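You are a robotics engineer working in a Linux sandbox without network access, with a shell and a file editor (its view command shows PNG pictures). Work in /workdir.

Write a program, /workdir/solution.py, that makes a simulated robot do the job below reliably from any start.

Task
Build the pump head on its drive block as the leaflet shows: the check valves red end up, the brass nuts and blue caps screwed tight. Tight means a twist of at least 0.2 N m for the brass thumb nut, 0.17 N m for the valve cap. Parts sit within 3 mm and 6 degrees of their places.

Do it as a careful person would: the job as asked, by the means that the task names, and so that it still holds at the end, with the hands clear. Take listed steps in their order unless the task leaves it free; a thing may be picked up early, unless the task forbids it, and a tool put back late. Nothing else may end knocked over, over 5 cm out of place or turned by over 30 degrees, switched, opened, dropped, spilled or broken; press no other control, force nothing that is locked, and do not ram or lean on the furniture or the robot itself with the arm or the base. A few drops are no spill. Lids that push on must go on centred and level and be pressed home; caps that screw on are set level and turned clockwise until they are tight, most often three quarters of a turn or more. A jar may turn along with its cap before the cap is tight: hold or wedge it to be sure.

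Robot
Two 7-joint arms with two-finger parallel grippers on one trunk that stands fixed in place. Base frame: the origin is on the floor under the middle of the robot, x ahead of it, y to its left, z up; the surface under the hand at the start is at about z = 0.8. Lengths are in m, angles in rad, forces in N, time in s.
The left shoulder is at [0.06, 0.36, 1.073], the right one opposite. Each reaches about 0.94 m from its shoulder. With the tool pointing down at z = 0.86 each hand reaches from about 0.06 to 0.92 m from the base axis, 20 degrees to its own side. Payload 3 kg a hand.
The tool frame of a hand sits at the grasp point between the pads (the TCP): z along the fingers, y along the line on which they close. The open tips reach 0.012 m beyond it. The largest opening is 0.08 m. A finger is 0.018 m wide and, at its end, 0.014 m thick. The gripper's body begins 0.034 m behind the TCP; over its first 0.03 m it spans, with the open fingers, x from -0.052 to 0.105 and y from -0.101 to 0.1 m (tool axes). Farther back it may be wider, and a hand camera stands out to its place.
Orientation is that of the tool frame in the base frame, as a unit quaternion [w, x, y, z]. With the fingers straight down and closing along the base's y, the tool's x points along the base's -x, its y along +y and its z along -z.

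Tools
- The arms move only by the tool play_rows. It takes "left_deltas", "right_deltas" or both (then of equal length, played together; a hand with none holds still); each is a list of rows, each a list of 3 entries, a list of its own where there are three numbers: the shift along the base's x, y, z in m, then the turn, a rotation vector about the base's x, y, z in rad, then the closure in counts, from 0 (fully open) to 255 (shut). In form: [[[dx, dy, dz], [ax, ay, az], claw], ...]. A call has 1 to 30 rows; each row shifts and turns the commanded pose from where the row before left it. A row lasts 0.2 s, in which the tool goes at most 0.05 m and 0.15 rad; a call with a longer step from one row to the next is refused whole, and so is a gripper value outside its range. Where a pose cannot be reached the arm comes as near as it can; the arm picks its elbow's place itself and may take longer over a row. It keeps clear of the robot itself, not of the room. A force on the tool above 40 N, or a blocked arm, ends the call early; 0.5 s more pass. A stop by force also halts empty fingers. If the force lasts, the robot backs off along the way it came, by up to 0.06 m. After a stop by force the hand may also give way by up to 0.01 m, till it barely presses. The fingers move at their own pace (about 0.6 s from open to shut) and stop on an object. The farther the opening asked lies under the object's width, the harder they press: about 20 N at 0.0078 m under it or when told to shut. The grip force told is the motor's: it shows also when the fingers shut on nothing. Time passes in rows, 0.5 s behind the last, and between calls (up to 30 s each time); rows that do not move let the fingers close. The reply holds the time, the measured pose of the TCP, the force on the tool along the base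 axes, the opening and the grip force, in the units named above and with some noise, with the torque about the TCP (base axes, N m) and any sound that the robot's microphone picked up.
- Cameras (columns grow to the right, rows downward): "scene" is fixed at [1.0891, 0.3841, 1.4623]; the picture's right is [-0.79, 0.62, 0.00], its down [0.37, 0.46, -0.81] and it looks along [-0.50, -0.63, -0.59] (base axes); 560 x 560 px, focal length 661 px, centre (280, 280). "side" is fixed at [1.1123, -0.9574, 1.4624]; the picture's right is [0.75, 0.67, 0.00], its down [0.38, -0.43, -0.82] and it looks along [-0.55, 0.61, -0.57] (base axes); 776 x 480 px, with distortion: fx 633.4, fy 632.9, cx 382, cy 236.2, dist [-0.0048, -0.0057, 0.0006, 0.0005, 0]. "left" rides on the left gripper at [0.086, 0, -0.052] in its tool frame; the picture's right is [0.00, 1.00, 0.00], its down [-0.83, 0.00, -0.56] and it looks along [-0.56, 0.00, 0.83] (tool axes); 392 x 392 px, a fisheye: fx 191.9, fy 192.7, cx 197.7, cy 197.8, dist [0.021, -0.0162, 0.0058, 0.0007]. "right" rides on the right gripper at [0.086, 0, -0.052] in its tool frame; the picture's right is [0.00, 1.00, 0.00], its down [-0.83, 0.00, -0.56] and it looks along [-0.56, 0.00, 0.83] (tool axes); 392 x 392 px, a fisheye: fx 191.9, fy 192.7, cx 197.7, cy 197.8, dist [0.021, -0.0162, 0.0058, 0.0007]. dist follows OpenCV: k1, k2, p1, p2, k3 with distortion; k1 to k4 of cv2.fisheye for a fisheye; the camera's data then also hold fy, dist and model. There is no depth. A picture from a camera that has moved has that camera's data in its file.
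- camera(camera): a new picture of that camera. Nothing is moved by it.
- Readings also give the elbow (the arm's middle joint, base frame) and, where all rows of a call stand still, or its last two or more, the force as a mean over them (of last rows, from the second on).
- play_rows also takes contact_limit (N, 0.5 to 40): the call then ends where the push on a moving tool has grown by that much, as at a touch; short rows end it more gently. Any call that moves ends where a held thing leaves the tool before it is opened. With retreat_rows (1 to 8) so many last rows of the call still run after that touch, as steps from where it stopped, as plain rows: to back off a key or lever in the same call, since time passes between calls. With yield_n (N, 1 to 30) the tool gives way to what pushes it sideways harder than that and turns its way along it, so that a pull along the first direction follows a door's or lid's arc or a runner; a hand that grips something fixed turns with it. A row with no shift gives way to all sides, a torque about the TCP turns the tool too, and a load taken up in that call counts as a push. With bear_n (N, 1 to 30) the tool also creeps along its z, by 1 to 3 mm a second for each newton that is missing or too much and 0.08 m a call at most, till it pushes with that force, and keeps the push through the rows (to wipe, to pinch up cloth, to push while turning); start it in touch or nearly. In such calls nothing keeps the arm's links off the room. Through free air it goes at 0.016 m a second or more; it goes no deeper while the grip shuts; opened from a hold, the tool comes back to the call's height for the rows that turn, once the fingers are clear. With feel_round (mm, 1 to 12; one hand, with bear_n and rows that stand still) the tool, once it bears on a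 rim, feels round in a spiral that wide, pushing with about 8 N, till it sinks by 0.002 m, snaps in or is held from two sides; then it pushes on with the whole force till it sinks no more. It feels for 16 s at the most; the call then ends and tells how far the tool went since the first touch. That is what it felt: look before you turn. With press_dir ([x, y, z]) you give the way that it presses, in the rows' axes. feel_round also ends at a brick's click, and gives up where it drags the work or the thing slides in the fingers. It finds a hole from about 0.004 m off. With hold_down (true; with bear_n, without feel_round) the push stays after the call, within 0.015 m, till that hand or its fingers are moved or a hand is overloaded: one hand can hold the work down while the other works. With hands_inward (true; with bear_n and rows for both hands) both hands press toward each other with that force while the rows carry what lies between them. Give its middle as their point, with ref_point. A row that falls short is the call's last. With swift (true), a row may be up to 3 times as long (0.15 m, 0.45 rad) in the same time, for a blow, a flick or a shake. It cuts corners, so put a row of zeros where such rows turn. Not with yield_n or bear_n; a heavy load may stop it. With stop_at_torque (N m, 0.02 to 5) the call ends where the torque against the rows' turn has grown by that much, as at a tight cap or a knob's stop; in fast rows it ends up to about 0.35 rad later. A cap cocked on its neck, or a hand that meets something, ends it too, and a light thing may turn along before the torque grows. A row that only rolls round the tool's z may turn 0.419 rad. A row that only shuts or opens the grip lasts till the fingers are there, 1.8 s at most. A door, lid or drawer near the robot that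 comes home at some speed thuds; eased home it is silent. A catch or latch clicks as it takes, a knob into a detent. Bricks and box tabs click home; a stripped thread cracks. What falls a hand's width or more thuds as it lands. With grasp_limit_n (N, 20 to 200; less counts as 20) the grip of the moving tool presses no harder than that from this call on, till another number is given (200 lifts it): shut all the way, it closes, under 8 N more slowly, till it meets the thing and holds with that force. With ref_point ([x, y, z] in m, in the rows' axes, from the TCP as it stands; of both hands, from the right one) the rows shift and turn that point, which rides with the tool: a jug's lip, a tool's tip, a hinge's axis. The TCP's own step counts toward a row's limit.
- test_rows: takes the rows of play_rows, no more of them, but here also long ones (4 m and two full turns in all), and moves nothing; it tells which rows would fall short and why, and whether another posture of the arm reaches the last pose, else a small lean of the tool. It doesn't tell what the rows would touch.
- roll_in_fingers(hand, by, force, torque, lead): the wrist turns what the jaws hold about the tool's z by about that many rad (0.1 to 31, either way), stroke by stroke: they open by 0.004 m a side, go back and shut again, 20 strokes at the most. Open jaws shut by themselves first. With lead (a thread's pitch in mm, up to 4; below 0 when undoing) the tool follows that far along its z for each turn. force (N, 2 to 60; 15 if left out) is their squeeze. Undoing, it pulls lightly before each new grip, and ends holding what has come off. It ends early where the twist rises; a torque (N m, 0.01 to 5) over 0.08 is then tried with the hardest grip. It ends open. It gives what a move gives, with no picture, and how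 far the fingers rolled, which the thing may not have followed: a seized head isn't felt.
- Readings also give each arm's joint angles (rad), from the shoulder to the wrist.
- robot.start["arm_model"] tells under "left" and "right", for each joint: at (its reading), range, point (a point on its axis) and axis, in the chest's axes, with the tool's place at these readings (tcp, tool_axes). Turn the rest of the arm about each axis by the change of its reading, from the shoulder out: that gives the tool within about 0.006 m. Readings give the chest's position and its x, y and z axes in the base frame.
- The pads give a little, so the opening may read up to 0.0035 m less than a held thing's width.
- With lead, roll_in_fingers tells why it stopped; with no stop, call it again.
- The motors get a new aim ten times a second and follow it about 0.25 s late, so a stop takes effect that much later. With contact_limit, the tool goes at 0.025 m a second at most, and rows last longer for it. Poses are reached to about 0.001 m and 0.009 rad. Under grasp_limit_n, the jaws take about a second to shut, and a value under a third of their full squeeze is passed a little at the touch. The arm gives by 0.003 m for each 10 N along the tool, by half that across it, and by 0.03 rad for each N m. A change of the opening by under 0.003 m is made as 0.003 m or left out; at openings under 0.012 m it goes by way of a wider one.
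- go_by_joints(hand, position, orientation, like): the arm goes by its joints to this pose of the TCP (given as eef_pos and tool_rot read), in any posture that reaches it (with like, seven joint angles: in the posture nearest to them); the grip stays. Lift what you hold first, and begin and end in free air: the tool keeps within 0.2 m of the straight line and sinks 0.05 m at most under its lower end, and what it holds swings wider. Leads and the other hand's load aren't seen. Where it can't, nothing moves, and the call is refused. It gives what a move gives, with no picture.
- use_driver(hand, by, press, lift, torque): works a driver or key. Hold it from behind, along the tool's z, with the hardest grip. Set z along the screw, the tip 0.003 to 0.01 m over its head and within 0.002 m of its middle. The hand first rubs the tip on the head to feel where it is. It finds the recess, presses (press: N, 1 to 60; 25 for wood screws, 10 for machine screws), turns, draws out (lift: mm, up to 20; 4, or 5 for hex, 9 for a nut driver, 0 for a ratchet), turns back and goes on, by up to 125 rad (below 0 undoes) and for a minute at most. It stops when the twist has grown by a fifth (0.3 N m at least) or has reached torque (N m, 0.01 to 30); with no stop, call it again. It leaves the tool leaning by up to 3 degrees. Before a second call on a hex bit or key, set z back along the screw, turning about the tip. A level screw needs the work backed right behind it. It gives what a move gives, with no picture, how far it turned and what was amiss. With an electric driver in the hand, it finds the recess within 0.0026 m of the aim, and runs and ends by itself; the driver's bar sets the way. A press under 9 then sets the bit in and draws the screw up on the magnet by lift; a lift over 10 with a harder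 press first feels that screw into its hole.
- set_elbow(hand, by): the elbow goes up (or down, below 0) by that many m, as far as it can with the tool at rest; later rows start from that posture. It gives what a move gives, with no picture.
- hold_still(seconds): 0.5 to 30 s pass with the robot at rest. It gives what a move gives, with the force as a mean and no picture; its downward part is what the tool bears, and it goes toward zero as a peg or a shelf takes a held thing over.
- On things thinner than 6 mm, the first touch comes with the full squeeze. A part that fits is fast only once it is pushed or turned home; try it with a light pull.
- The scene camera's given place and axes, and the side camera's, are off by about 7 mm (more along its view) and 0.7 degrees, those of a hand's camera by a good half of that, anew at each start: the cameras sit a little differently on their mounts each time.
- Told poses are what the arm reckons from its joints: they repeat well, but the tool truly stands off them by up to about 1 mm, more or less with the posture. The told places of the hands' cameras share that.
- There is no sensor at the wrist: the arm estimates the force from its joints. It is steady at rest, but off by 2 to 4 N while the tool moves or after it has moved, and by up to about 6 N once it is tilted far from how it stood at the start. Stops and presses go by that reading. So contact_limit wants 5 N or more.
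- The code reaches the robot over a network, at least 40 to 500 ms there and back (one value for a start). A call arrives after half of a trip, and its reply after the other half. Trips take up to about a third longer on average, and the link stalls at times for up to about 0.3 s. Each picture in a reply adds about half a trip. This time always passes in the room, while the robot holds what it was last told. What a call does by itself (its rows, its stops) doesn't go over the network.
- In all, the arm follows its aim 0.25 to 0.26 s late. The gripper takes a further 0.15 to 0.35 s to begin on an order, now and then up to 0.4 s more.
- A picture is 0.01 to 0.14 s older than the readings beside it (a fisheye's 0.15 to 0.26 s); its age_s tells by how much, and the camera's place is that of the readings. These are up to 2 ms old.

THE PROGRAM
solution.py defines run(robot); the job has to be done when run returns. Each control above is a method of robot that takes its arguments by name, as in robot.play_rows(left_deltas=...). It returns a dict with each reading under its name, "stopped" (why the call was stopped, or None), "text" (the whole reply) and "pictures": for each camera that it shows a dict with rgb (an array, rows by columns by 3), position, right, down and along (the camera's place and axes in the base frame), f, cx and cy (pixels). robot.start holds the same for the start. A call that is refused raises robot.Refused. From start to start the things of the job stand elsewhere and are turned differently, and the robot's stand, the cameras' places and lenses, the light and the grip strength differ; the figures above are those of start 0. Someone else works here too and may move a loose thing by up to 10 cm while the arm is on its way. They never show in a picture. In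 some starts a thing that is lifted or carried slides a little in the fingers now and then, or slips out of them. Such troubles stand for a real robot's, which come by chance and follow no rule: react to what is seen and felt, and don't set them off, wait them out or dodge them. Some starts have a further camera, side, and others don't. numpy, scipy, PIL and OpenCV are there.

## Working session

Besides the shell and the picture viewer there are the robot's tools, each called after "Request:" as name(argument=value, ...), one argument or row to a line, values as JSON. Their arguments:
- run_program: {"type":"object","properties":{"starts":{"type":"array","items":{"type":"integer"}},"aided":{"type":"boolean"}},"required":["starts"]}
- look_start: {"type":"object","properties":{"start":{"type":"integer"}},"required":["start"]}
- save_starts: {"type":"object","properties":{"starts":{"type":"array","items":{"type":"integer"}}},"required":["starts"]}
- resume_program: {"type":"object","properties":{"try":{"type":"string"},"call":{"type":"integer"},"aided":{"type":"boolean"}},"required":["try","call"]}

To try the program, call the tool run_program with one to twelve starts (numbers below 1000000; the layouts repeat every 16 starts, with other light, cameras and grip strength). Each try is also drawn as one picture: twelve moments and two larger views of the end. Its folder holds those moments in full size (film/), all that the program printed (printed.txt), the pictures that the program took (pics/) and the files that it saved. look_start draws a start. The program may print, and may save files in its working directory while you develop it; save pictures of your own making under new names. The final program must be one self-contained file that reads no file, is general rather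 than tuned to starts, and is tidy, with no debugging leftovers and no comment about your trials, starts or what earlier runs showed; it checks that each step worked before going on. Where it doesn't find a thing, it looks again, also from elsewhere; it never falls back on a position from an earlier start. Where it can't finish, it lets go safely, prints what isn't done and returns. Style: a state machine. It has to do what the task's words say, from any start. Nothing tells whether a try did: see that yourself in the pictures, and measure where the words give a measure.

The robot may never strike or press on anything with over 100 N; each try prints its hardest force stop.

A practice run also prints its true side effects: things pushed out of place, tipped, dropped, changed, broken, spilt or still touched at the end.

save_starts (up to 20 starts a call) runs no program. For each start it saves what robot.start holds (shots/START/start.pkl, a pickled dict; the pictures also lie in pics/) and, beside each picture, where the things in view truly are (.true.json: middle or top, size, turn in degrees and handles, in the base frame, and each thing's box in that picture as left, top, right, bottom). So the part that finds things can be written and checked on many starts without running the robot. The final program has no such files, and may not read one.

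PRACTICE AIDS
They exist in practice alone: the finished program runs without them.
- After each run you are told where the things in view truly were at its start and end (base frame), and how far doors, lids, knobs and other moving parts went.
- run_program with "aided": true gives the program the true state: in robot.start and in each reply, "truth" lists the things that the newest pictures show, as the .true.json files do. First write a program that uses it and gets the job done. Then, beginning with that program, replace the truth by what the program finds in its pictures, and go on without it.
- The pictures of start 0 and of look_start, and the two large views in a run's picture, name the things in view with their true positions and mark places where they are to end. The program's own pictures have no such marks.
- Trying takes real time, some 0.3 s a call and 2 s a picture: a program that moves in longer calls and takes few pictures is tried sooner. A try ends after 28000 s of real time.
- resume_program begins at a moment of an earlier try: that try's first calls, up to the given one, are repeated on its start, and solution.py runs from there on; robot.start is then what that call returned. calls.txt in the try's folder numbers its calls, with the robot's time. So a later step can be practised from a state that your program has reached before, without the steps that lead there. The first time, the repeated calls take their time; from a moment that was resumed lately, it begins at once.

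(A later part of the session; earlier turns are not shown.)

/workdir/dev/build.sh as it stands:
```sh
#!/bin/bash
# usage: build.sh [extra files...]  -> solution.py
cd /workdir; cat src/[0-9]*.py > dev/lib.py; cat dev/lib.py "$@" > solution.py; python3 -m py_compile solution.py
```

```bash
cd /workdir && sed -n 1,400p src/60_job.py
```

```text
# ---------------------------------------------------------------------------- the job

ON_BLOCK = np.array([0.0006, 0.0006, 0.0004, 0.001, 0.001, 0.007])
SEATED = np.array([0.001, 0.001, 0.003, 0.002, 0.002, 0.01])
IN_HAND = np.array([0.0002, 0.0006, 0.0002, 0.002, 0.004, 0.003])
SLID = np.array([0.0003, 0.0006, 0.002, 0.002, 0.004, 0.003])
SWUNG = np.array([0.0003, 0.0006, 0.002, 0.002, 0.05, 0.003])
TURNED = np.array([0.0006, 0.0005, 0.002, 0.05, 0.002, 0.05])  # along the link's own axes
BASE_PLAY = 0.0005
OVERHEAD = 0.13
ASIDE = 0.4  # how far the leaflet is slid out of the way
GENTLE_GRIP = 20  # the pads then slip on a part that is tight, rather than turn the block along
MOST_TRIES, MOST_ROUNDS = 24, 6

# Places of the left camera over the bench (mirrored for the right one), high up and lower down.
HIGH_LOOKS = ((0.45, 0.5, math.pi), (0.45, 0.15, math.pi), (0.72, 0.15, -1.57), (0.72, 0.5, -1.57))
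LOW_LOOKS = ((0.48, 0.1), (0.66, 0.1), (0.85, 0.1), (0.85, 0.33), (0.66, 0.33), (0.48, 0.33),
             (0.52, 0.56), (0.78, 0.56))
# Looks at the block: heading against the way out from the shoulder, lean, slant and distance.
BLOCK_LOOKS = ((-1.57, 0, 0.55, 0.17), (3.14, 0, 0.55, 0.17), (3.14, 0.4, 0, 0.17),
               (3.14, -0.3, 0.8, 0.2), (1.57, 0, 0, 0.14), (1.57, 0, 0.55, 0.17))


def find_slide(shape, hold, down, views):
    """The pose that best explains the views, of a part that may have slid down between the pads.

    A part that is not round may also have swung about them.
    """
    finds = []
    for by, swing in grid_of((0.002, 0.005, 0.008), (0,) if shape.is_round else (-0.12, 0, 0.12)):
        thing = Thing(shape, nudged(hold, by * down, (0, swing, 0), PAD * UP))
        fit([thing], views, SLID if shape.is_round else SWUNG, 4)
        finds.append(Find(support(thing, views), thing))
    return ranked(finds)[0]


def find_turn(hold, views):
    """How far the link has turned about its own upright, between pads that hold it end to end."""
    finds = []
    for by, turn in grid_of((0, 0.003), (-0.1, 0, 0.1)):
        thing = Thing(LINK, nudged(hold, by * UP) @ upright(0, 0, 0, turn))
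        fit([thing], views, TURNED, 4, axes=hold[:3, :3])
        finds.append(Find(support(thing, views), thing))
    return yaw_of(inverse(hold) @ ranked(finds)[0].thing.pose)


class Job:
    """The state machine.  Each state is a method that returns the next state."""

    def __init__(self, robot):
        self.robot = robot
        readings = dict(robot.start)
        self.arms = [Arm(robot, side, readings) for side in ("left", "right")]
        self.arm = self.builder = None
        self.scene = Scene()
        self.survey_views = []
        self.steps = [(fitting, x) for fitting in FITTINGS for x in fitting.places]
        self.fitting = self.x = self.part = self.grasp = self.spot = self.turn = self.facing = None
        self.origin = self.lost_at = self.leaflet_home = None
        self.offset = np.zeros(3)
        self.gaps, self.failures, self.abandoned, self.handy = [], [], [], {}
        self.tries = 0

    def run(self):
        state = self.survey
        while state:
            self.scene.least = max(FAINT, SEEN - 0.01 * self.tries)
            try:
                state = state()
            except Exception as trouble:
                note("error", trouble)
                print(f"{state.__name__}: {trouble}")
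                self.tries += 1
                state = self.recover
            if state and self.tries > MOST_TRIES:
                state = self.abandon if self.steps and self.builder else self.finish

    # Where things belong

    def place_at(self, height, turn=0.0):
        """The pose of the present part over its place, with its foot so high on the block."""
        return nudged(self.scene.block.pose @ upright(self.x, 0, height, turn), self.offset)

    def holding_at(self, pose):
        return stance_of(pose @ inverse(self.arm.hold))

    def foot_height(self):
        return self.part.pose[2, 3] - self.scene.block.pose[2, 3]

    # Looking

    def nearest_arm(self, point):
        return min(self.arms, key=lambda arm: norm(arm.shoulder - point))

    def use(self, arm):
        """Makes this the working arm, with the other one out of its way."""
        if self.arm not in (arm, None):
            self.park(self.arm)
        self.arm = arm

    def park(self, arm):
        side = math.copysign(0.55, arm.shoulder[1])
        arm.travel(stance_at((0.46, side, HIGH + 0.04), math.pi), self.scene.cloud())

    def look_at(self, target, yaw=None, lean=0.3, slant=0.0, distance=0.24):
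        """A view of a point, from as near to the wish as the arm can get; none if it can't."""
        arm, cloud = self.arm, self.scene.cloud()
        wish = (arm.stance[3], lean, slant, distance, 0.1) if yaw is None else (yaw, lean, slant, distance)
        stance = arm.viewpoint(target, cloud, *wish)
        return [arm.look()] if stance is not None and arm.try_travel(stance, cloud) else []

    def views_about(self, stance):
        """Views from both sides of a stance and then from the stance itself, where the arm ends."""
        arm, cloud = self.arm, self.scene.cloud()
        higher = (raised(stance, by) for by in np.arange(0, HIGH - stance[2], 0.005))
        stance = next((s for s in higher if arm.is_clear(s, cloud, 0.011, 0.012) and arm.spare_reach(s) > 0.001),
                      stance)
        ahead, aside = heading(stance[3] + np.array([0, math.pi / 2]))
        views = []
        for a, b, c in ((-0.06, 0.04, 0), (-0.06, -0.04, 0), (-0.06, 0, 0.02), (0, 0.06, 0),
                        (0, -0.06, 0), (0.04, 0.04, 0), (0.04, -0.04, 0), (0, 0, 0.05)):
            other = np.append(stance[:3] + a * ahead + b * aside + c * UP, stance[3:])
            if len(views) < 2 and arm.can_take(other, cloud) and arm.try_travel(other, cloud):
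                views.append(self.look())
        arm.travel(stance, cloud)
        return views + [self.look()]

    def look(self):
        """A view from where the arm stands, with a check on any load."""
        view = self.arm.look()
        if self.arm.held:
            self.check_hold(view)
        return view

    def has_width(self):
        """Whether the fingers stand as far apart as the planned grasp needs."""
        return self.arm.grips and (self.grasp.skew or abs(self.arm.opening - self.grasp.width) < 0.0035)

    def check_hold(self, view):
        """Makes sure that the part is still in the fingers, and follows it if it has turned or slid."""
        arm, shape = self.arm, self.part.shape
        if not self.has_width():
            raise Trouble(f"the {shape.name} is not in the fingers")
        views = [view.in_hand()]
        turn = find_turn(arm.hold, views) if shape is LINK and arm.opening > 2 * BORE_X else 0.0
        if abs(turn) > 0.02:
            print(f"the {shape.name} has turned in the fingers")
            arm.take(self.part, arm.hold @ upright(0, 0, 0, turn))
        kept = Thing(shape, arm.hold)
        fit([kept], views, IN_HAND, reach=3)
        note("hold", kept, views)
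        merit, slid = find_slide(shape, arm.hold, -arm.pose[2, :3], views)
        note("slide", merit, slid, kept, views)
        if merit < support(kept, views) + 0.1 or norm(slid.cloud() - kept.cloud()).max() < 0.0015:
            return kept.pose
        print(f"the {shape.name} has slid in the fingers")
        arm.take(self.part, slid.pose)
        return slid.pose

    def lose(self, thing):
        print(f"the {thing.shape.name} is not where it was")
        self.lost_at = thing.middle
        self.tries += 1
        return self.search

    # Planning

    def ways_to_fit(self, hold, gap=0.002):
        fitting, builder = self.fitting, self.builder
        return placings(builder, Thing(fitting.shape, self.place_at(fitting.stop)), hold,
                        self.scene.cloud(self.part), fitting.width + 0.009, OVERHEAD - fitting.stop,
                        builder.easy_yaw(self.scene.block.middle), gap)

    def is_cramped(self):
        """Whether the builder's elbow would come close to the leaflet, with the hand at the present place."""
        point = self.place_at(self.fitting.seat + self.fitting.grip)[:3, 3]
        elbow = self.builder.posture(pose_of(stance_at(point, 0.0)))[1]
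        return norm(self.scene.leaflet.cloud() - elbow).min() < ELBOW_RADIUS + 0.02

    @contextlib.contextmanager
    def trying(self, stance):
        """Notes a stance as failed, unless the hand gets through with it."""
        self.failures.append(stance)
        yield
        self.failures.pop()

    def has_failed(self, stance):
        """Whether the hand has already failed to get into much the same stance."""
        return any(norm(stance[:3] - other[:3]) < 0.05 and norm(wrap(stance[3:] - other[3:])) < 0.1
                   for other in self.failures)

    def direct_grasp(self, part, cloud, slants, gap):
        """The plainest grasp from which the builder can fit a standing part, or None."""
        for grasp in grasps(self.builder, part, self.fitting, slants) if part.tilt < 0.05 else ():
            if (grasp.cost < 0.5 and grasp.width == self.fitting.width and not self.has_failed(grasp.stance)
                    and is_free(grasp, cloud, gap) and next(self.ways_to_fit(grasp.hold), None) is not None):
                return grasp
        return None

    def grasps_to_lay(self, arm, part, cloud, tilt, care, manner):
        """The free grasps from which an arm can lay a part on the bench at a tilt."""
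        options = grasps(arm, part, self.fitting, SLANTS if part.tilt < 0.05 else LEANING, manner)
        return (grasp for grasp in options if not self.has_failed(grasp.stance)
                and way_to_lay(part.shape, grasp, tilt, care) and is_free(grasp, cloud, manner.gap))

    def is_handy(self, part, cloud):
        """Whether the builder could fit a part from its pose, or else raise it by a quarter turn."""
        if part.tilt < 0.05:
            return self.direct_grasp(part, cloud, PLUMB, 0.01) is not None
        tilt, key = LYING if part.tilt > 2.8 else 0.0, tuple(part.pose.round(3).flat)
        if key not in self.handy:
            options = self.grasps_to_lay(self.builder, part, cloud, tilt, 1.0, ROOMY._replace(gap=0.01))
            self.handy[key] = any(is_free(grasp, part.cloud(), ROOMY.gap) for grasp in options)
        return self.handy[key]

    def find_spot(self, grasp, tilt, care=1.0):
        """A handy spot of the bench to which a grasp can bring the part, at a tilt; or None."""
        shape, cloud = self.fitting.shape, self.scene.cloud(self.part)
        way = way_to_lay(shape, grasp, tilt, care)
        if way is None:
            return None
        arm, hold = grasp.arm.holding(self.part, grasp.hold, grasp.width), inverse(pose_of(way.stance)) @ way.pose
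        room = 0.07 if tilt == 0 and abs(way.stance[4]) < 0.6 else 0.12
        free = itertools.islice(free_spots(Thing(shape, way.pose), self.builder, cloud, room), 400)
        poses = (pose @ upright(0, 0, 0, turn) for pose in free for turn in itertools.islice(
            placings(arm, Thing(shape, pose), hold, cloud, grasp.width + PLAY, 0.07, grasp.stance[3], 0.008), 1))
        spots = (Spot(pose, stance_of(pose @ inverse(hold))) for pose in itertools.islice(poses, 150))
        handy = (spot for spot in spots
                 if not self.has_failed(spot.stance) and self.is_handy(Thing(shape, spot.pose), cloud))
        return next((spot for spot in itertools.islice(handy, 0, 40, 4)
                     if next(arm.clear_ways(grasp.stance, spot.stance, cloud, 12), None)), None)

    def plan_shift(self, tilt, care, manner):
        """Looks for a grasp and a spot with which to lay the part down at a tilt.  Tells if it found them."""
        cloud = self.scene.cloud()
        options = [grasp for arm in self.arms for grasp in itertools.islice(
            self.grasps_to_lay(arm, self.part, cloud, tilt, care, manner), 4)]
        for self.grasp in sorted(options, key=lambda g: g.cost + 0.3 * (g.arm is not self.builder)):
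            self.spot = self.find_spot(self.grasp, tilt, care)
            if self.spot:
                return True
        return False

    # States: finding the things

    def survey(self):
        """Looks over the bench from high up, for the block and the leaflet."""
        self.arm, self.survey_views = None, []
        for arm in self.arms:
            arm.rise(arm.lifted(arm.stance, HIGH)[2] - arm.stance[2])
            self.park(arm)
        shift = 0.05 * heading(2.4 * self.tries) * bool(self.tries)
        for arm in self.arms:
            self.use(arm)
            side = math.copysign(1, arm.shoulder[1])
            for x, y, yaw in HIGH_LOOKS:
                stance = stance_with_eye(shift + (x, side * y, 0), side * yaw, 0.3)
                if arm.try_travel(raised(stance, HIGH - stance[2]), NOTHING):
                    self.survey_views.append(arm.look())
        self.scene.find_landmarks(self.survey_views)
        return self.calibrate

    def calibrate(self):
        """Looks at the block from all round with each camera.  The nearer arm measures its pose."""
        block = self.scene.block
        self.survey_views = []
        arms = sorted(self.arms, key=lambda arm: norm(arm.shoulder - block.middle))
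        for arm, spread in zip(arms, (FLAT_ON_BENCH, MEASURED)):
            self.use(arm)
            top = apply(block.pose, (0, 0, 0.05))
            outward = bearing(arm.shoulder, top)
            views = [view for yaw, *wish in BLOCK_LOOKS for view in self.look_at(top, outward + yaw, *wish)]
            if len(views) < 3 or not self.scene.calibrate(block, views, spread):
                raise Trouble(f"the {arm.side} camera does not agree with the drive block")
            self.survey_views += views
        self.builder = arms[0]
        return self.sweep

    def sweep(self):
        """Looks over the whole bench from lower down, and takes stock of the parts."""
        views, self.survey_views = self.survey_views, []
        shift = 0.05 * heading(2.4 * self.tries) * bool(self.tries)
        for arm in sorted(self.arms, key=lambda arm: arm is not self.arm):
            self.use(arm)
            arm.open_wide(self.scene.cloud())
            for x, y in LOW_LOOKS:
                views += self.look_at(shift + (x, math.copysign(y, arm.shoulder[1]), BENCH))
        if self.tries > MOST_TRIES / 2:
            self.scene.illusions.clear()
        self.scene.check_stock(views, WORK_AREA)
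        self.scene.take_stock(views, WORK_AREA)
        if self.scene.missing() and self.tries < 2:
            self.tries += 1
            return self.sweep
        return self.choose

    def search(self):
        """Looks around the place where something went astray."""
        centre = np.append(self.lost_at[:2], BENCH)
        if not self.arm.held:
            if norm(centre - self.arm.shoulder) > 0.9:
                self.use(self.nearest_arm(centre))
            self.arm.open_wide(self.scene.cloud())
        views = self.look_at(centre, distance=0.2)
        for angle in np.arange(4) * math.pi / 2 + 0.8 * self.tries:
            views += self.look_at(centre + 0.08 * heading(angle), distance=0.2)
        self.scene.check_stock(views, around(centre, 0.12))
        self.scene.take_stock(views, around(centre, 0.2))
        return self.choose

    def examine(self):
        """Looks from all round at a part that may have fallen, to be sure of it and of how it lies."""
        part = self.part
        self.use(self.nearest_arm(part.middle))
        self.arm.open_wide(self.scene.cloud())
        views = [view for yaw in yaw_of(part.pose) + ALL_ROUND[::6]
                 for view in self.look_at(part.middle, yaw, 0.0, 0.55, 0.16)]
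        self.scene.forget(part)
        known = list(self.scene.things)
        self.scene.take_stock(views, around(part.middle, 0.03 + part.shape.radius))
        found = [thing for thing in self.scene.others(*known) if thing.shape is part.shape]
        for thing in found:
            thing.doubtful = norm(thing.middle - part.middle) > 0.03
        if all(thing.doubtful for thing in found):
            self.scene.illusions.append(part)
            self.tries += 1
        if found:
            return self.choose
        return self.search if self.lost_at is not None and len(self.scene.illusions) % 3 else self.sweep

    # States: fetching a part

    def choose(self):
        """Goes on with the present step, or takes up the next."""
        if not self.steps:
            return self.return_leaflet if self.leaflet_offset() > 0.02 else self.finish
        if self.arm.held:
            return self.carry
        if self.part and self.part.fitted:
            return self.inspect
        self.fitting, self.x = self.steps[0]
        for self.part in self.loose_parts():
            if self.part.doubtful:
                return self.examine
        if self.loose_parts():
            return self.plan
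        print(f"no {self.fitting.shape.name} is known")
        self.scene.astray.add(self.fitting.shape)
        self.tries += 3
        return self.sweep

    def loose_parts(self):
        """The parts of the present kind that are yet to be fitted, the handiest first."""
        loose = [thing for thing in self.scene.all_of(self.fitting.shape) if not thing.fitted]
        return sorted(loose, key=lambda thing: norm(thing.middle - self.scene.block.middle))

    def plan(self):
        """Finds a grasp from which a part can be fitted, else one to stand it up or bring it nearer."""
        cloud, self.spot, self.handy = self.scene.cloud(), None, {}
        in_the_way = norm(self.scene.leaflet.middle - self.builder.shoulder) < 0.55
        can_yield = in_the_way and self.leaflet_offset() < ASIDE / 2
        if can_yield and self.tries < 3 and self.is_cramped():
            return self.move_leaflet
        for self.part in self.loose_parts():
            self.grasp = self.direct_grasp(self.part, cloud, PLUMB if self.fitting.pitch else NEAR_PLUMB, 0.004)
            if self.grasp:
                return self.approach
        at_ease = Thing(self.fitting.shape, upright(0.6, self.builder.shoulder[1], BENCH))
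        if not self.is_handy(at_ease, NOTHING):
            raise Trouble("the hand has no room at the block")
        for self.part in self.loose_parts():
            tilts = no_worse(self.part)
            if can_yield and self.part.tilt > 1.2 and self.is_handy(self.part, self.scene.cloud(self.part)):
                tilts.pop()
            if any(self.plan_shift(tilt, care, manner)
                   for manner in (ROOMY, SNUG) for tilt in tilts for care in (0.4, 1.0)):
                return self.approach
            tilt = min(tilts, key=lambda tilt: abs(tilt - self.part.tilt))
            if self.part.tilt > 0.1 and self.plan_shift(tilt, 1.0, SKEW):
                return self.approach
        return self.move_leaflet if can_yield else self.drag

    def approach(self):
        """Goes over the part and measures it from close by."""
        self.use(self.grasp.arm)
        self.arm.open_wide(self.scene.cloud())
        part, before = self.part, self.part.pose
        with self.trying(self.grasp.stance):
            views = self.views_about(raised(self.grasp.stance, 0.055))
        if not self.scene.measure(part, views):
            return self.lose(part)
        self.grasp = self.grasp._replace(
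            stance=stance_of(part.pose @ inverse(before) @ pose_of(self.grasp.stance)))
        return self.pick

    def pick(self):
        """Grips the part and lifts it."""
        arm, part, (_, _, stance, hold, _, opening, _) = self.arm, self.part, self.grasp
        with self.trying(stance):
```

```bash
cd /workdir && sed -n 400,760p src/60_job.py
```

```text
        with self.trying(stance):
            arm.open_to(opening)
            arm.glide(arm.line_to(raised(stance, 0.04)))
            unloaded = arm.push
            if arm.feel_toward(stance, 0.005) > 0.004:
                raise Trouble(f"something is in the way of the {part.shape.name}")
            arm.settle(stance)
            if arm.push > unloaded + 6:
                arm.rise(0.002)
            view = arm.look()
            note("between", part, view)
            if support(part, [view], self.scene.others(), if_hidden=1.0) < 0.08:
                raise Trouble(f"the {part.shape.name} is not between the fingers")
            arm.shut()
            if not self.has_width():
                raise Trouble(f"the fingers did not shut on the {part.shape.name}")
        miss = apply(inverse(pose_of(stance)), arm.pose[:3, 3])
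        self.origin = Spot(part.pose, stance)
        arm.take(part, nudged(hold, -miss * [1, 0, 1]))
        arm.rise(0.025)
        arm.hold[1, 3] = self.check_hold(arm.look())[1, 3]
        return self.carry if self.spot is None else self.set_down

    def set_down(self):
        """Puts the part down on its free spot of the bench, feeling for the touch."""
        arm, part, (pose, stance) = self.arm, self.part, self.spot
        with self.trying(stance):
            arm.travel(raised(stance, 0.02), self.scene.cloud())
        opening = min(arm.opening + PLAY, FULL_OPENING)
        arm.feel_toward(over_floor(raised(stance, -0.1), opening), 0.002, 6)
        arm.release(opening)
        part.pose = pose
        back = backed(arm.stance, 0.04)
        if norm(stance[4:]) > 0.3 and min(arm.spare_reach(back), arm.room(back, self.scene.cloud(part), opening)) > 0:
            arm.glide(arm.line_to(back, 0.005))
        arm.rise(0.05)
        self.tries += 1
        if abs(stance[5]) > 0.3:
            self.lost_at, part.doubtful = part.middle, True
            return self.search
        return self.choose

    def drag(self):
        """Draws a part that no hand can grip nearer or into the open, under the finger tips."""
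        part = self.part
        if part.shape in POCKETS and part.tilt < 1:
            raise Trouble(f"no hand can get at the {part.shape.name}")
        self.use(self.nearest_arm(part.middle))
        arm = self.arm
        way = next((way for way in drag_ways(arm, part, self.scene.cloud(part)) if not self.has_failed(way[0])), None)
        if way is None:
            raise Trouble(f"the {part.shape.name} cannot be drawn into the open")
        first, *way = way
        arm.open_wide(self.scene.cloud())
        with self.trying(first):
            if not self.scene.measure(part, self.views_about(raised(first, 0.06))):
                return self.lose(part)
            arm.shut()
            arm.travel(raised(first, 0.015), self.scene.cloud())
        arm.press(12)
        sunk = arm.stance[2] - first[2]
        note("drag", first, way[-1], sunk, arm.push)
        arm.play([raised(stance, sunk) for stance in way])
        note("dragged", arm.push)
        arm.rise(0.04)
        part.pose = nudged(part.pose, (way[-1] - first)[:3])
        self.lost_at = part.middle
        self.tries += 2
        return self.search

    # States: making way for the elbow

    def leaflet_offset(self):
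        if self.leaflet_home is None:
            return 0.0
        return norm((self.scene.leaflet.pose - self.leaflet_home)[:2, 3])

    def locate_leaflet(self):
        leaflet = self.scene.leaflet
        inward = -math.copysign(1, leaflet.middle[1])
        views = [view for x, y, z in ((0.08, 0.2, -0.1), (0.08, 0.05, -0.1), (0.0, 0.2, 0.0))
                 for view in self.look_at(leaflet.middle + (x, inward * y, z), distance=0.33)]
        note("views", views)
        leaflet.pose = find_leaflet(views, around(leaflet.middle, 0.35)).pose

    def slide_leaflet(self, offset):
        """Pinches the leaflet's inner edge, and slides it along the bench to an offset from home."""
        leaflet = self.scene.leaflet
        self.use(self.nearest_arm(leaflet.middle))
        arm = self.arm
        arm.open_wide(self.scene.cloud())
        self.locate_leaflet()
        if self.leaflet_home is None:
            self.leaflet_home = leaflet.pose
        first, *way = leaflet_way(arm, leaflet, self.leaflet_home, offset, self.scene.cloud(leaflet))
        arm.open_to(PINCH_OPENING)
        arm.travel(backed(first, 0.05), self.scene.cloud())
        if arm.feel_toward(first, 0.005) < 0.004:
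            arm.shut()
            hold = inverse(arm.pose) @ leaflet.pose
            note("pinch", first, arm.opening, arm.reading("force"))
            arm.play(way, contact_limit=14)
            note("slid", arm.opening, arm.reading("force"))
            leaflet.pose = arm.pose @ hold
            arm.open_to(PINCH_OPENING)
        arm.glide(arm.line_to(backed(arm.stance, 0.05), 0.01))
        self.locate_leaflet()
        note("leaflet at", leaflet, self.leaflet_offset())

    def move_leaflet(self):
        """Slides the leaflet aside, for the elbow can't stretch over it."""
        self.slide_leaflet(ASIDE)
        self.tries += 1
        return self.plan

    def return_leaflet(self):
        """Slides the leaflet back to where it stood."""
        self.slide_leaflet(0.0)
        self.tries += 2
        return self.choose

    # States: fitting a part

    def carry(self):
        """Brings the part over its place, and measures the place from there."""
        self.turn = next(self.ways_to_fit(self.arm.hold, 0.0), None)
        if self.turn is None:
            raise Trouble("the hand has no room at the block")
        height = max(OVERHEAD, self.fitting.entry + 0.022)
        views = self.views_about(self.holding_at(self.place_at(height, self.turn)))
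        return self.insert if self.measure_place(views) else self.lose(self.scene.block)

    def measure_place(self, views):
        """Refines the block's pose, and finds where the part's base lies within its play."""
        if not self.scene.measure(self.scene.block, views):
            return False
        base, self.offset = self.scene.all_of(self.fitting.base)[0], np.zeros(3)
        if base.fitted:
            merit, found = try_guess(base.shape, base.pose, views, self.scene.others(base), ON_BLOCK)
            place = self.place_at(self.fitting.seat)[:3, 3]
            shift = (apply(found.pose @ inverse(base.pose), place) - place) * [1, 1, 0]
            note("offset", merit, shift)
            if merit > SEEN:
                self.offset = unit(shift) * min(norm(shift), BASE_PLAY)
        return True

    def insert(self):
        """Lowers the part onto its place; where it catches on a rim, it feels for the hole."""
        arm, fitting = self.arm, self.fitting
        over, home = (self.holding_at(self.place_at(height, self.turn))
                      for height in (fitting.entry + 0.004, fitting.stop))
        if arm.feel_toward(over, 0.005) > 0.004:
            raise Trouble("something is in the way over the block")
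        arm.settle(over)
        hold = arm.hold
        self.look()
        if arm.hold is not hold:
            self.tries += 1
            return self.carry
        arm.feel_toward(home, 0.003)
        note("insert", self.foot_height(), arm.push)
        for attempt in range(4):
            if self.foot_height() < fitting.stop + (0.0007 if fitting.pitch and not attempt else 0.0018):
                self.gaps = []
                return self.let_go
            if fitting.shape is LINK and self.foot_height() > fitting.entry - 0.0008:
                break  # rubbed round on top of the caps, it would swing in the fingers
            arm.feel_round()
            note("felt", self.foot_height(), arm.push)
        raise Trouble(f"the {self.part.shape.name} does not go in")

    def let_go(self):
        """Leaves the part on its place; a threaded one gets a first turn, so that it takes hold."""
        arm, fitting, part = self.arm, self.fitting, self.part
        if fitting.pitch:
            low, _ = self.sector(arm.stance, 0.0)
            arm.roll_by(np.clip(arm.turn_to(low), -1.2, 0))
        arm.release(fitting.width + 0.009)
        part.pose, part.fitted = self.place_at(fitting.stop, self.turn), True
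        self.facing = arm.stance[3]
        if not part.shape.is_round:
            self.facing -= wrap(4 * (self.facing - yaw_of(part.pose))) / 4
        part.fast = not fitting.pitch and part.shape is not LINK
        return self.inspect

    def inspect(self):
        """Checks by sight how the part sits at its place, and whether it has to go further down."""
        self.use(self.builder)
        arm, fitting, part = self.arm, self.fitting, self.part
        arm.rise(0.03)
        arm.open_wide(self.scene.cloud())
        over = self.place_at(fitting.seat + fitting.grip + 0.05)[:3, 3]
        views = self.views_about(stance_at(over, self.facing))
        if not self.measure_place(views):
            return self.lose(self.scene.block)
        seat = self.place_at(fitting.seat, self.turn)
        guesses = grid_of(np.linspace(0, max(fitting.stop - fitting.seat, 0.004), 3),
                          (0, -0.13, 0.13) if part.shape is LINK else (0,))
        merit, found = ranked(
            try_guess(part.shape, nudged(seat, by * UP, turn * UP), views, self.scene.others(part), SEATED, 5.0)
            for by, turn in guesses)[0]
        *aside, proud = (found.pose - seat)[:3, 3]
        note("seated", merit, (found.pose - seat)[:3, 3], views)
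        if merit < SEEN or norm(aside) > 0.003 or proud < -0.002 or norm(turn_between(seat, found.pose)) > 0.06:
            part.pose, part.fitted = found.pose, False
            return self.lose(part)
        if (proud > 0.002 or not part.fast) and len(self.gaps) < MOST_ROUNDS:
            part.pose = nudged(seat, proud * UP)
            return self.screw if fitting.pitch else self.push_home
        if proud > 0.003:
            raise Trouble(f"the {part.shape.name} does not go down to its seat")
        part.pose = nudged(seat, -self.offset)
        self.steps.pop(0)
        self.part, self.failures, self.tries = None, [], 0
        return self.choose

    def sector(self, stance, sink):
        cloud = self.scene.cloud(self.part)
        return clear_sector(self.arm, stance, sink, cloud, self.fitting.width + SNUG_PLAY)

    def screw(self):
        """Turns the part down its thread, stroke by stroke, and on against its seat."""
        arm, fitting, part = self.arm, self.fitting, self.part
        seated = self.place_at(fitting.seat + fitting.grip)[:3, 3]
        proud = max(0.0, self.foot_height() - fitting.seat)
        to_turn = math.tau * (proud / fitting.pitch + 0.7)
        low, high = self.sector(stance_at(seated + proud * UP, arm.stance[3]), proud)
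        note("sector", low, high, seated, proud)
        if high - low < 0.4:
            raise Trouble(f"the hand has no room to turn the {part.shape.name}")
        while to_turn > 0:
            arm.open_to(fitting.width + SNUG_PLAY)
            arm.roll_to(stance_at(seated + proud * UP, high))
            arm.shut(GENTLE_GRIP)
            if abs(arm.opening - fitting.width) > 0.0035:
                raise Trouble(f"the {part.shape.name} is not on its thread")
            angle = min(high - low, max(to_turn, 0.5))
            sink = min(proud, fitting.pitch * angle / math.tau)
            arm.roll_by(-angle, -sink)
            proud, to_turn = proud - sink, to_turn - angle
            note("stroke", arm.push)
        arm.open_to(fitting.width + SNUG_PLAY)
        return self.tighten

    def bear_on_top(self, yaw, force):
        """Presses the finger tips on the part's top.  Returns the gap that is left to its seat."""
        arm, fitting = self.arm, self.fitting
        seated = self.place_at(fitting.seat + fitting.top + TIPS)[:3, 3]
        over = stance_at(seated + (fitting.stop - fitting.seat + 0.003) * UP, yaw)
        arm.rise(max(0.0, over[2] - arm.stance[2]))
        arm.roll_to(raised(over, arm.stance[2] - over[2]))
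        arm.open_to(fitting.tips)
        arm.settle(over)
        arm.press(force)
        gap = arm.pose[2, 3] - seated[2]
        if gap < -0.0025:
            raise Trouble(f"the {self.part.shape.name} is not felt where it should be")
        self.part.pose = self.place_at(fitting.seat + gap, self.turn)
        return gap

    def tighten(self):
        """Twists the part under the finger tips, which pass on more than the pads do.

        It is tight when it takes the twist, and a whole round has brought it no lower.
        """
        arm, fitting = self.arm, self.fitting
        low, high = self.sector(arm.stance, 0.0)
        end = max(low, high - 1.2)
        self.gaps.append(self.bear_on_top(high, 26))
        felt = arm.roll_by(arm.turn_to(end), step=0.07, stop_at_torque=fitting.twist + 0.03)
        note("twist", self.gaps[-1], arm.push, felt)
        if felt:
            self.bear_on_top(high, 26)
            arm.roll_by(arm.turn_to(end), step=0.07)
        note("twisted", arm.push)
        arm.rise(0.02)
        earlier, latest = [math.inf, *self.gaps][-2:]
        self.part.fast = felt and latest < 0.0015 and earlier - latest < 0.0003
        return self.inspect if self.part.fast or len(self.gaps) % 2 == 0 else self.screw

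    def push_home(self):
        """Presses the part onto its seat."""
        self.gaps.append(self.bear_on_top(self.arm.stance[3], 32))
        note("push", self.gaps[-1], self.arm.push)
        self.part.fast = self.gaps[-1] < 0.0015
        return self.inspect

    # States: trouble, and the end

    def recover(self):
        """Gets the hand clear after a setback, puts down what it holds, and looks again."""
        for arm in self.arms:
            arm.aim = arm.pose
        if self.builder is None:
            return self.survey
        arm = self.arm
        if arm.held and arm.grips:
            if not self.has_width():
                # It may hang by its very top.
                top = arm.held.cloud()[:, 2].max() - apply(arm.pose, PAD * UP)[2]
                arm.hold = nudged(arm.hold, -top * arm.pose[2, :3])
            grasp = Grasp(0.0, arm, arm.stance, arm.hold, arm.opening, arm.opening + SNUG_PLAY, False)
            spots = (self.find_spot(grasp, tilt) for tilt in no_worse(arm.held))
            self.spot = next(filter(None, spots), self.origin)
            arm.held.doubtful = self.tries > 3
            return self.set_down
        self.back_off()
        if self.part is None:
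            return self.sweep
        self.lost_at = self.part.middle
        return self.search

    def back_off(self):
        """Lets go of what the fingers grip, and lifts the hand."""
        arm = self.arm
        if arm.held:
            self.scene.forget(arm.held)
            arm.give_up()
        if arm.grips:
            arm.open_to(arm.opening + 0.009)
        arm.rise(arm.lifted(arm.stance, min(arm.stance[2] + 0.05, HIGH))[2] - arm.stance[2])

    def unload(self):
        """Puts down on the spot whatever the hand still carries, and lifts the hand."""
        arm = self.arm
        if arm.held and arm.grips:
            arm.feel_toward(raised(arm.stance, BENCH - arm.lowest_point(arm.stance)))
        self.back_off()

    def abandon(self):
        """Gives up the steps that are left, with a few tries in hand to tidy up."""
        self.abandoned, self.steps, self.tries = self.steps, [], MOST_TRIES - 6
        self.unload()
        return self.choose

    def finish(self):
        """Takes the hands away, and tells what is not done."""
        self.arm = self.arm or self.arms[0]
        try:
            self.unload()
            self.park(self.arm)
        except (Trouble, self.robot.Refused) as trouble:
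            print(f"finish: {trouble}")
        undone = [f"a {fitting.shape.name} is not fitted" for fitting, _ in self.abandoned + self.steps]
        undone += [f"a {thing.shape.name} was not felt to be fast"
                   for thing in self.scene.things if thing.fitted and not thing.fast]
        if self.leaflet_offset() > 0.02:
            undone.append("the leaflet is not back in its place")
        if undone:
            print("not done:", "; ".join(undone))
        else:
            print("done: all parts are seated, and the nuts and caps took their twist")


def run(robot):
    Job(robot).run()
```

```bash
cd /workdir && mkdir -p old/v42 && cp src/* old/v42/ && dev/build.sh dev/rec.py
```

```text
(no output)
```

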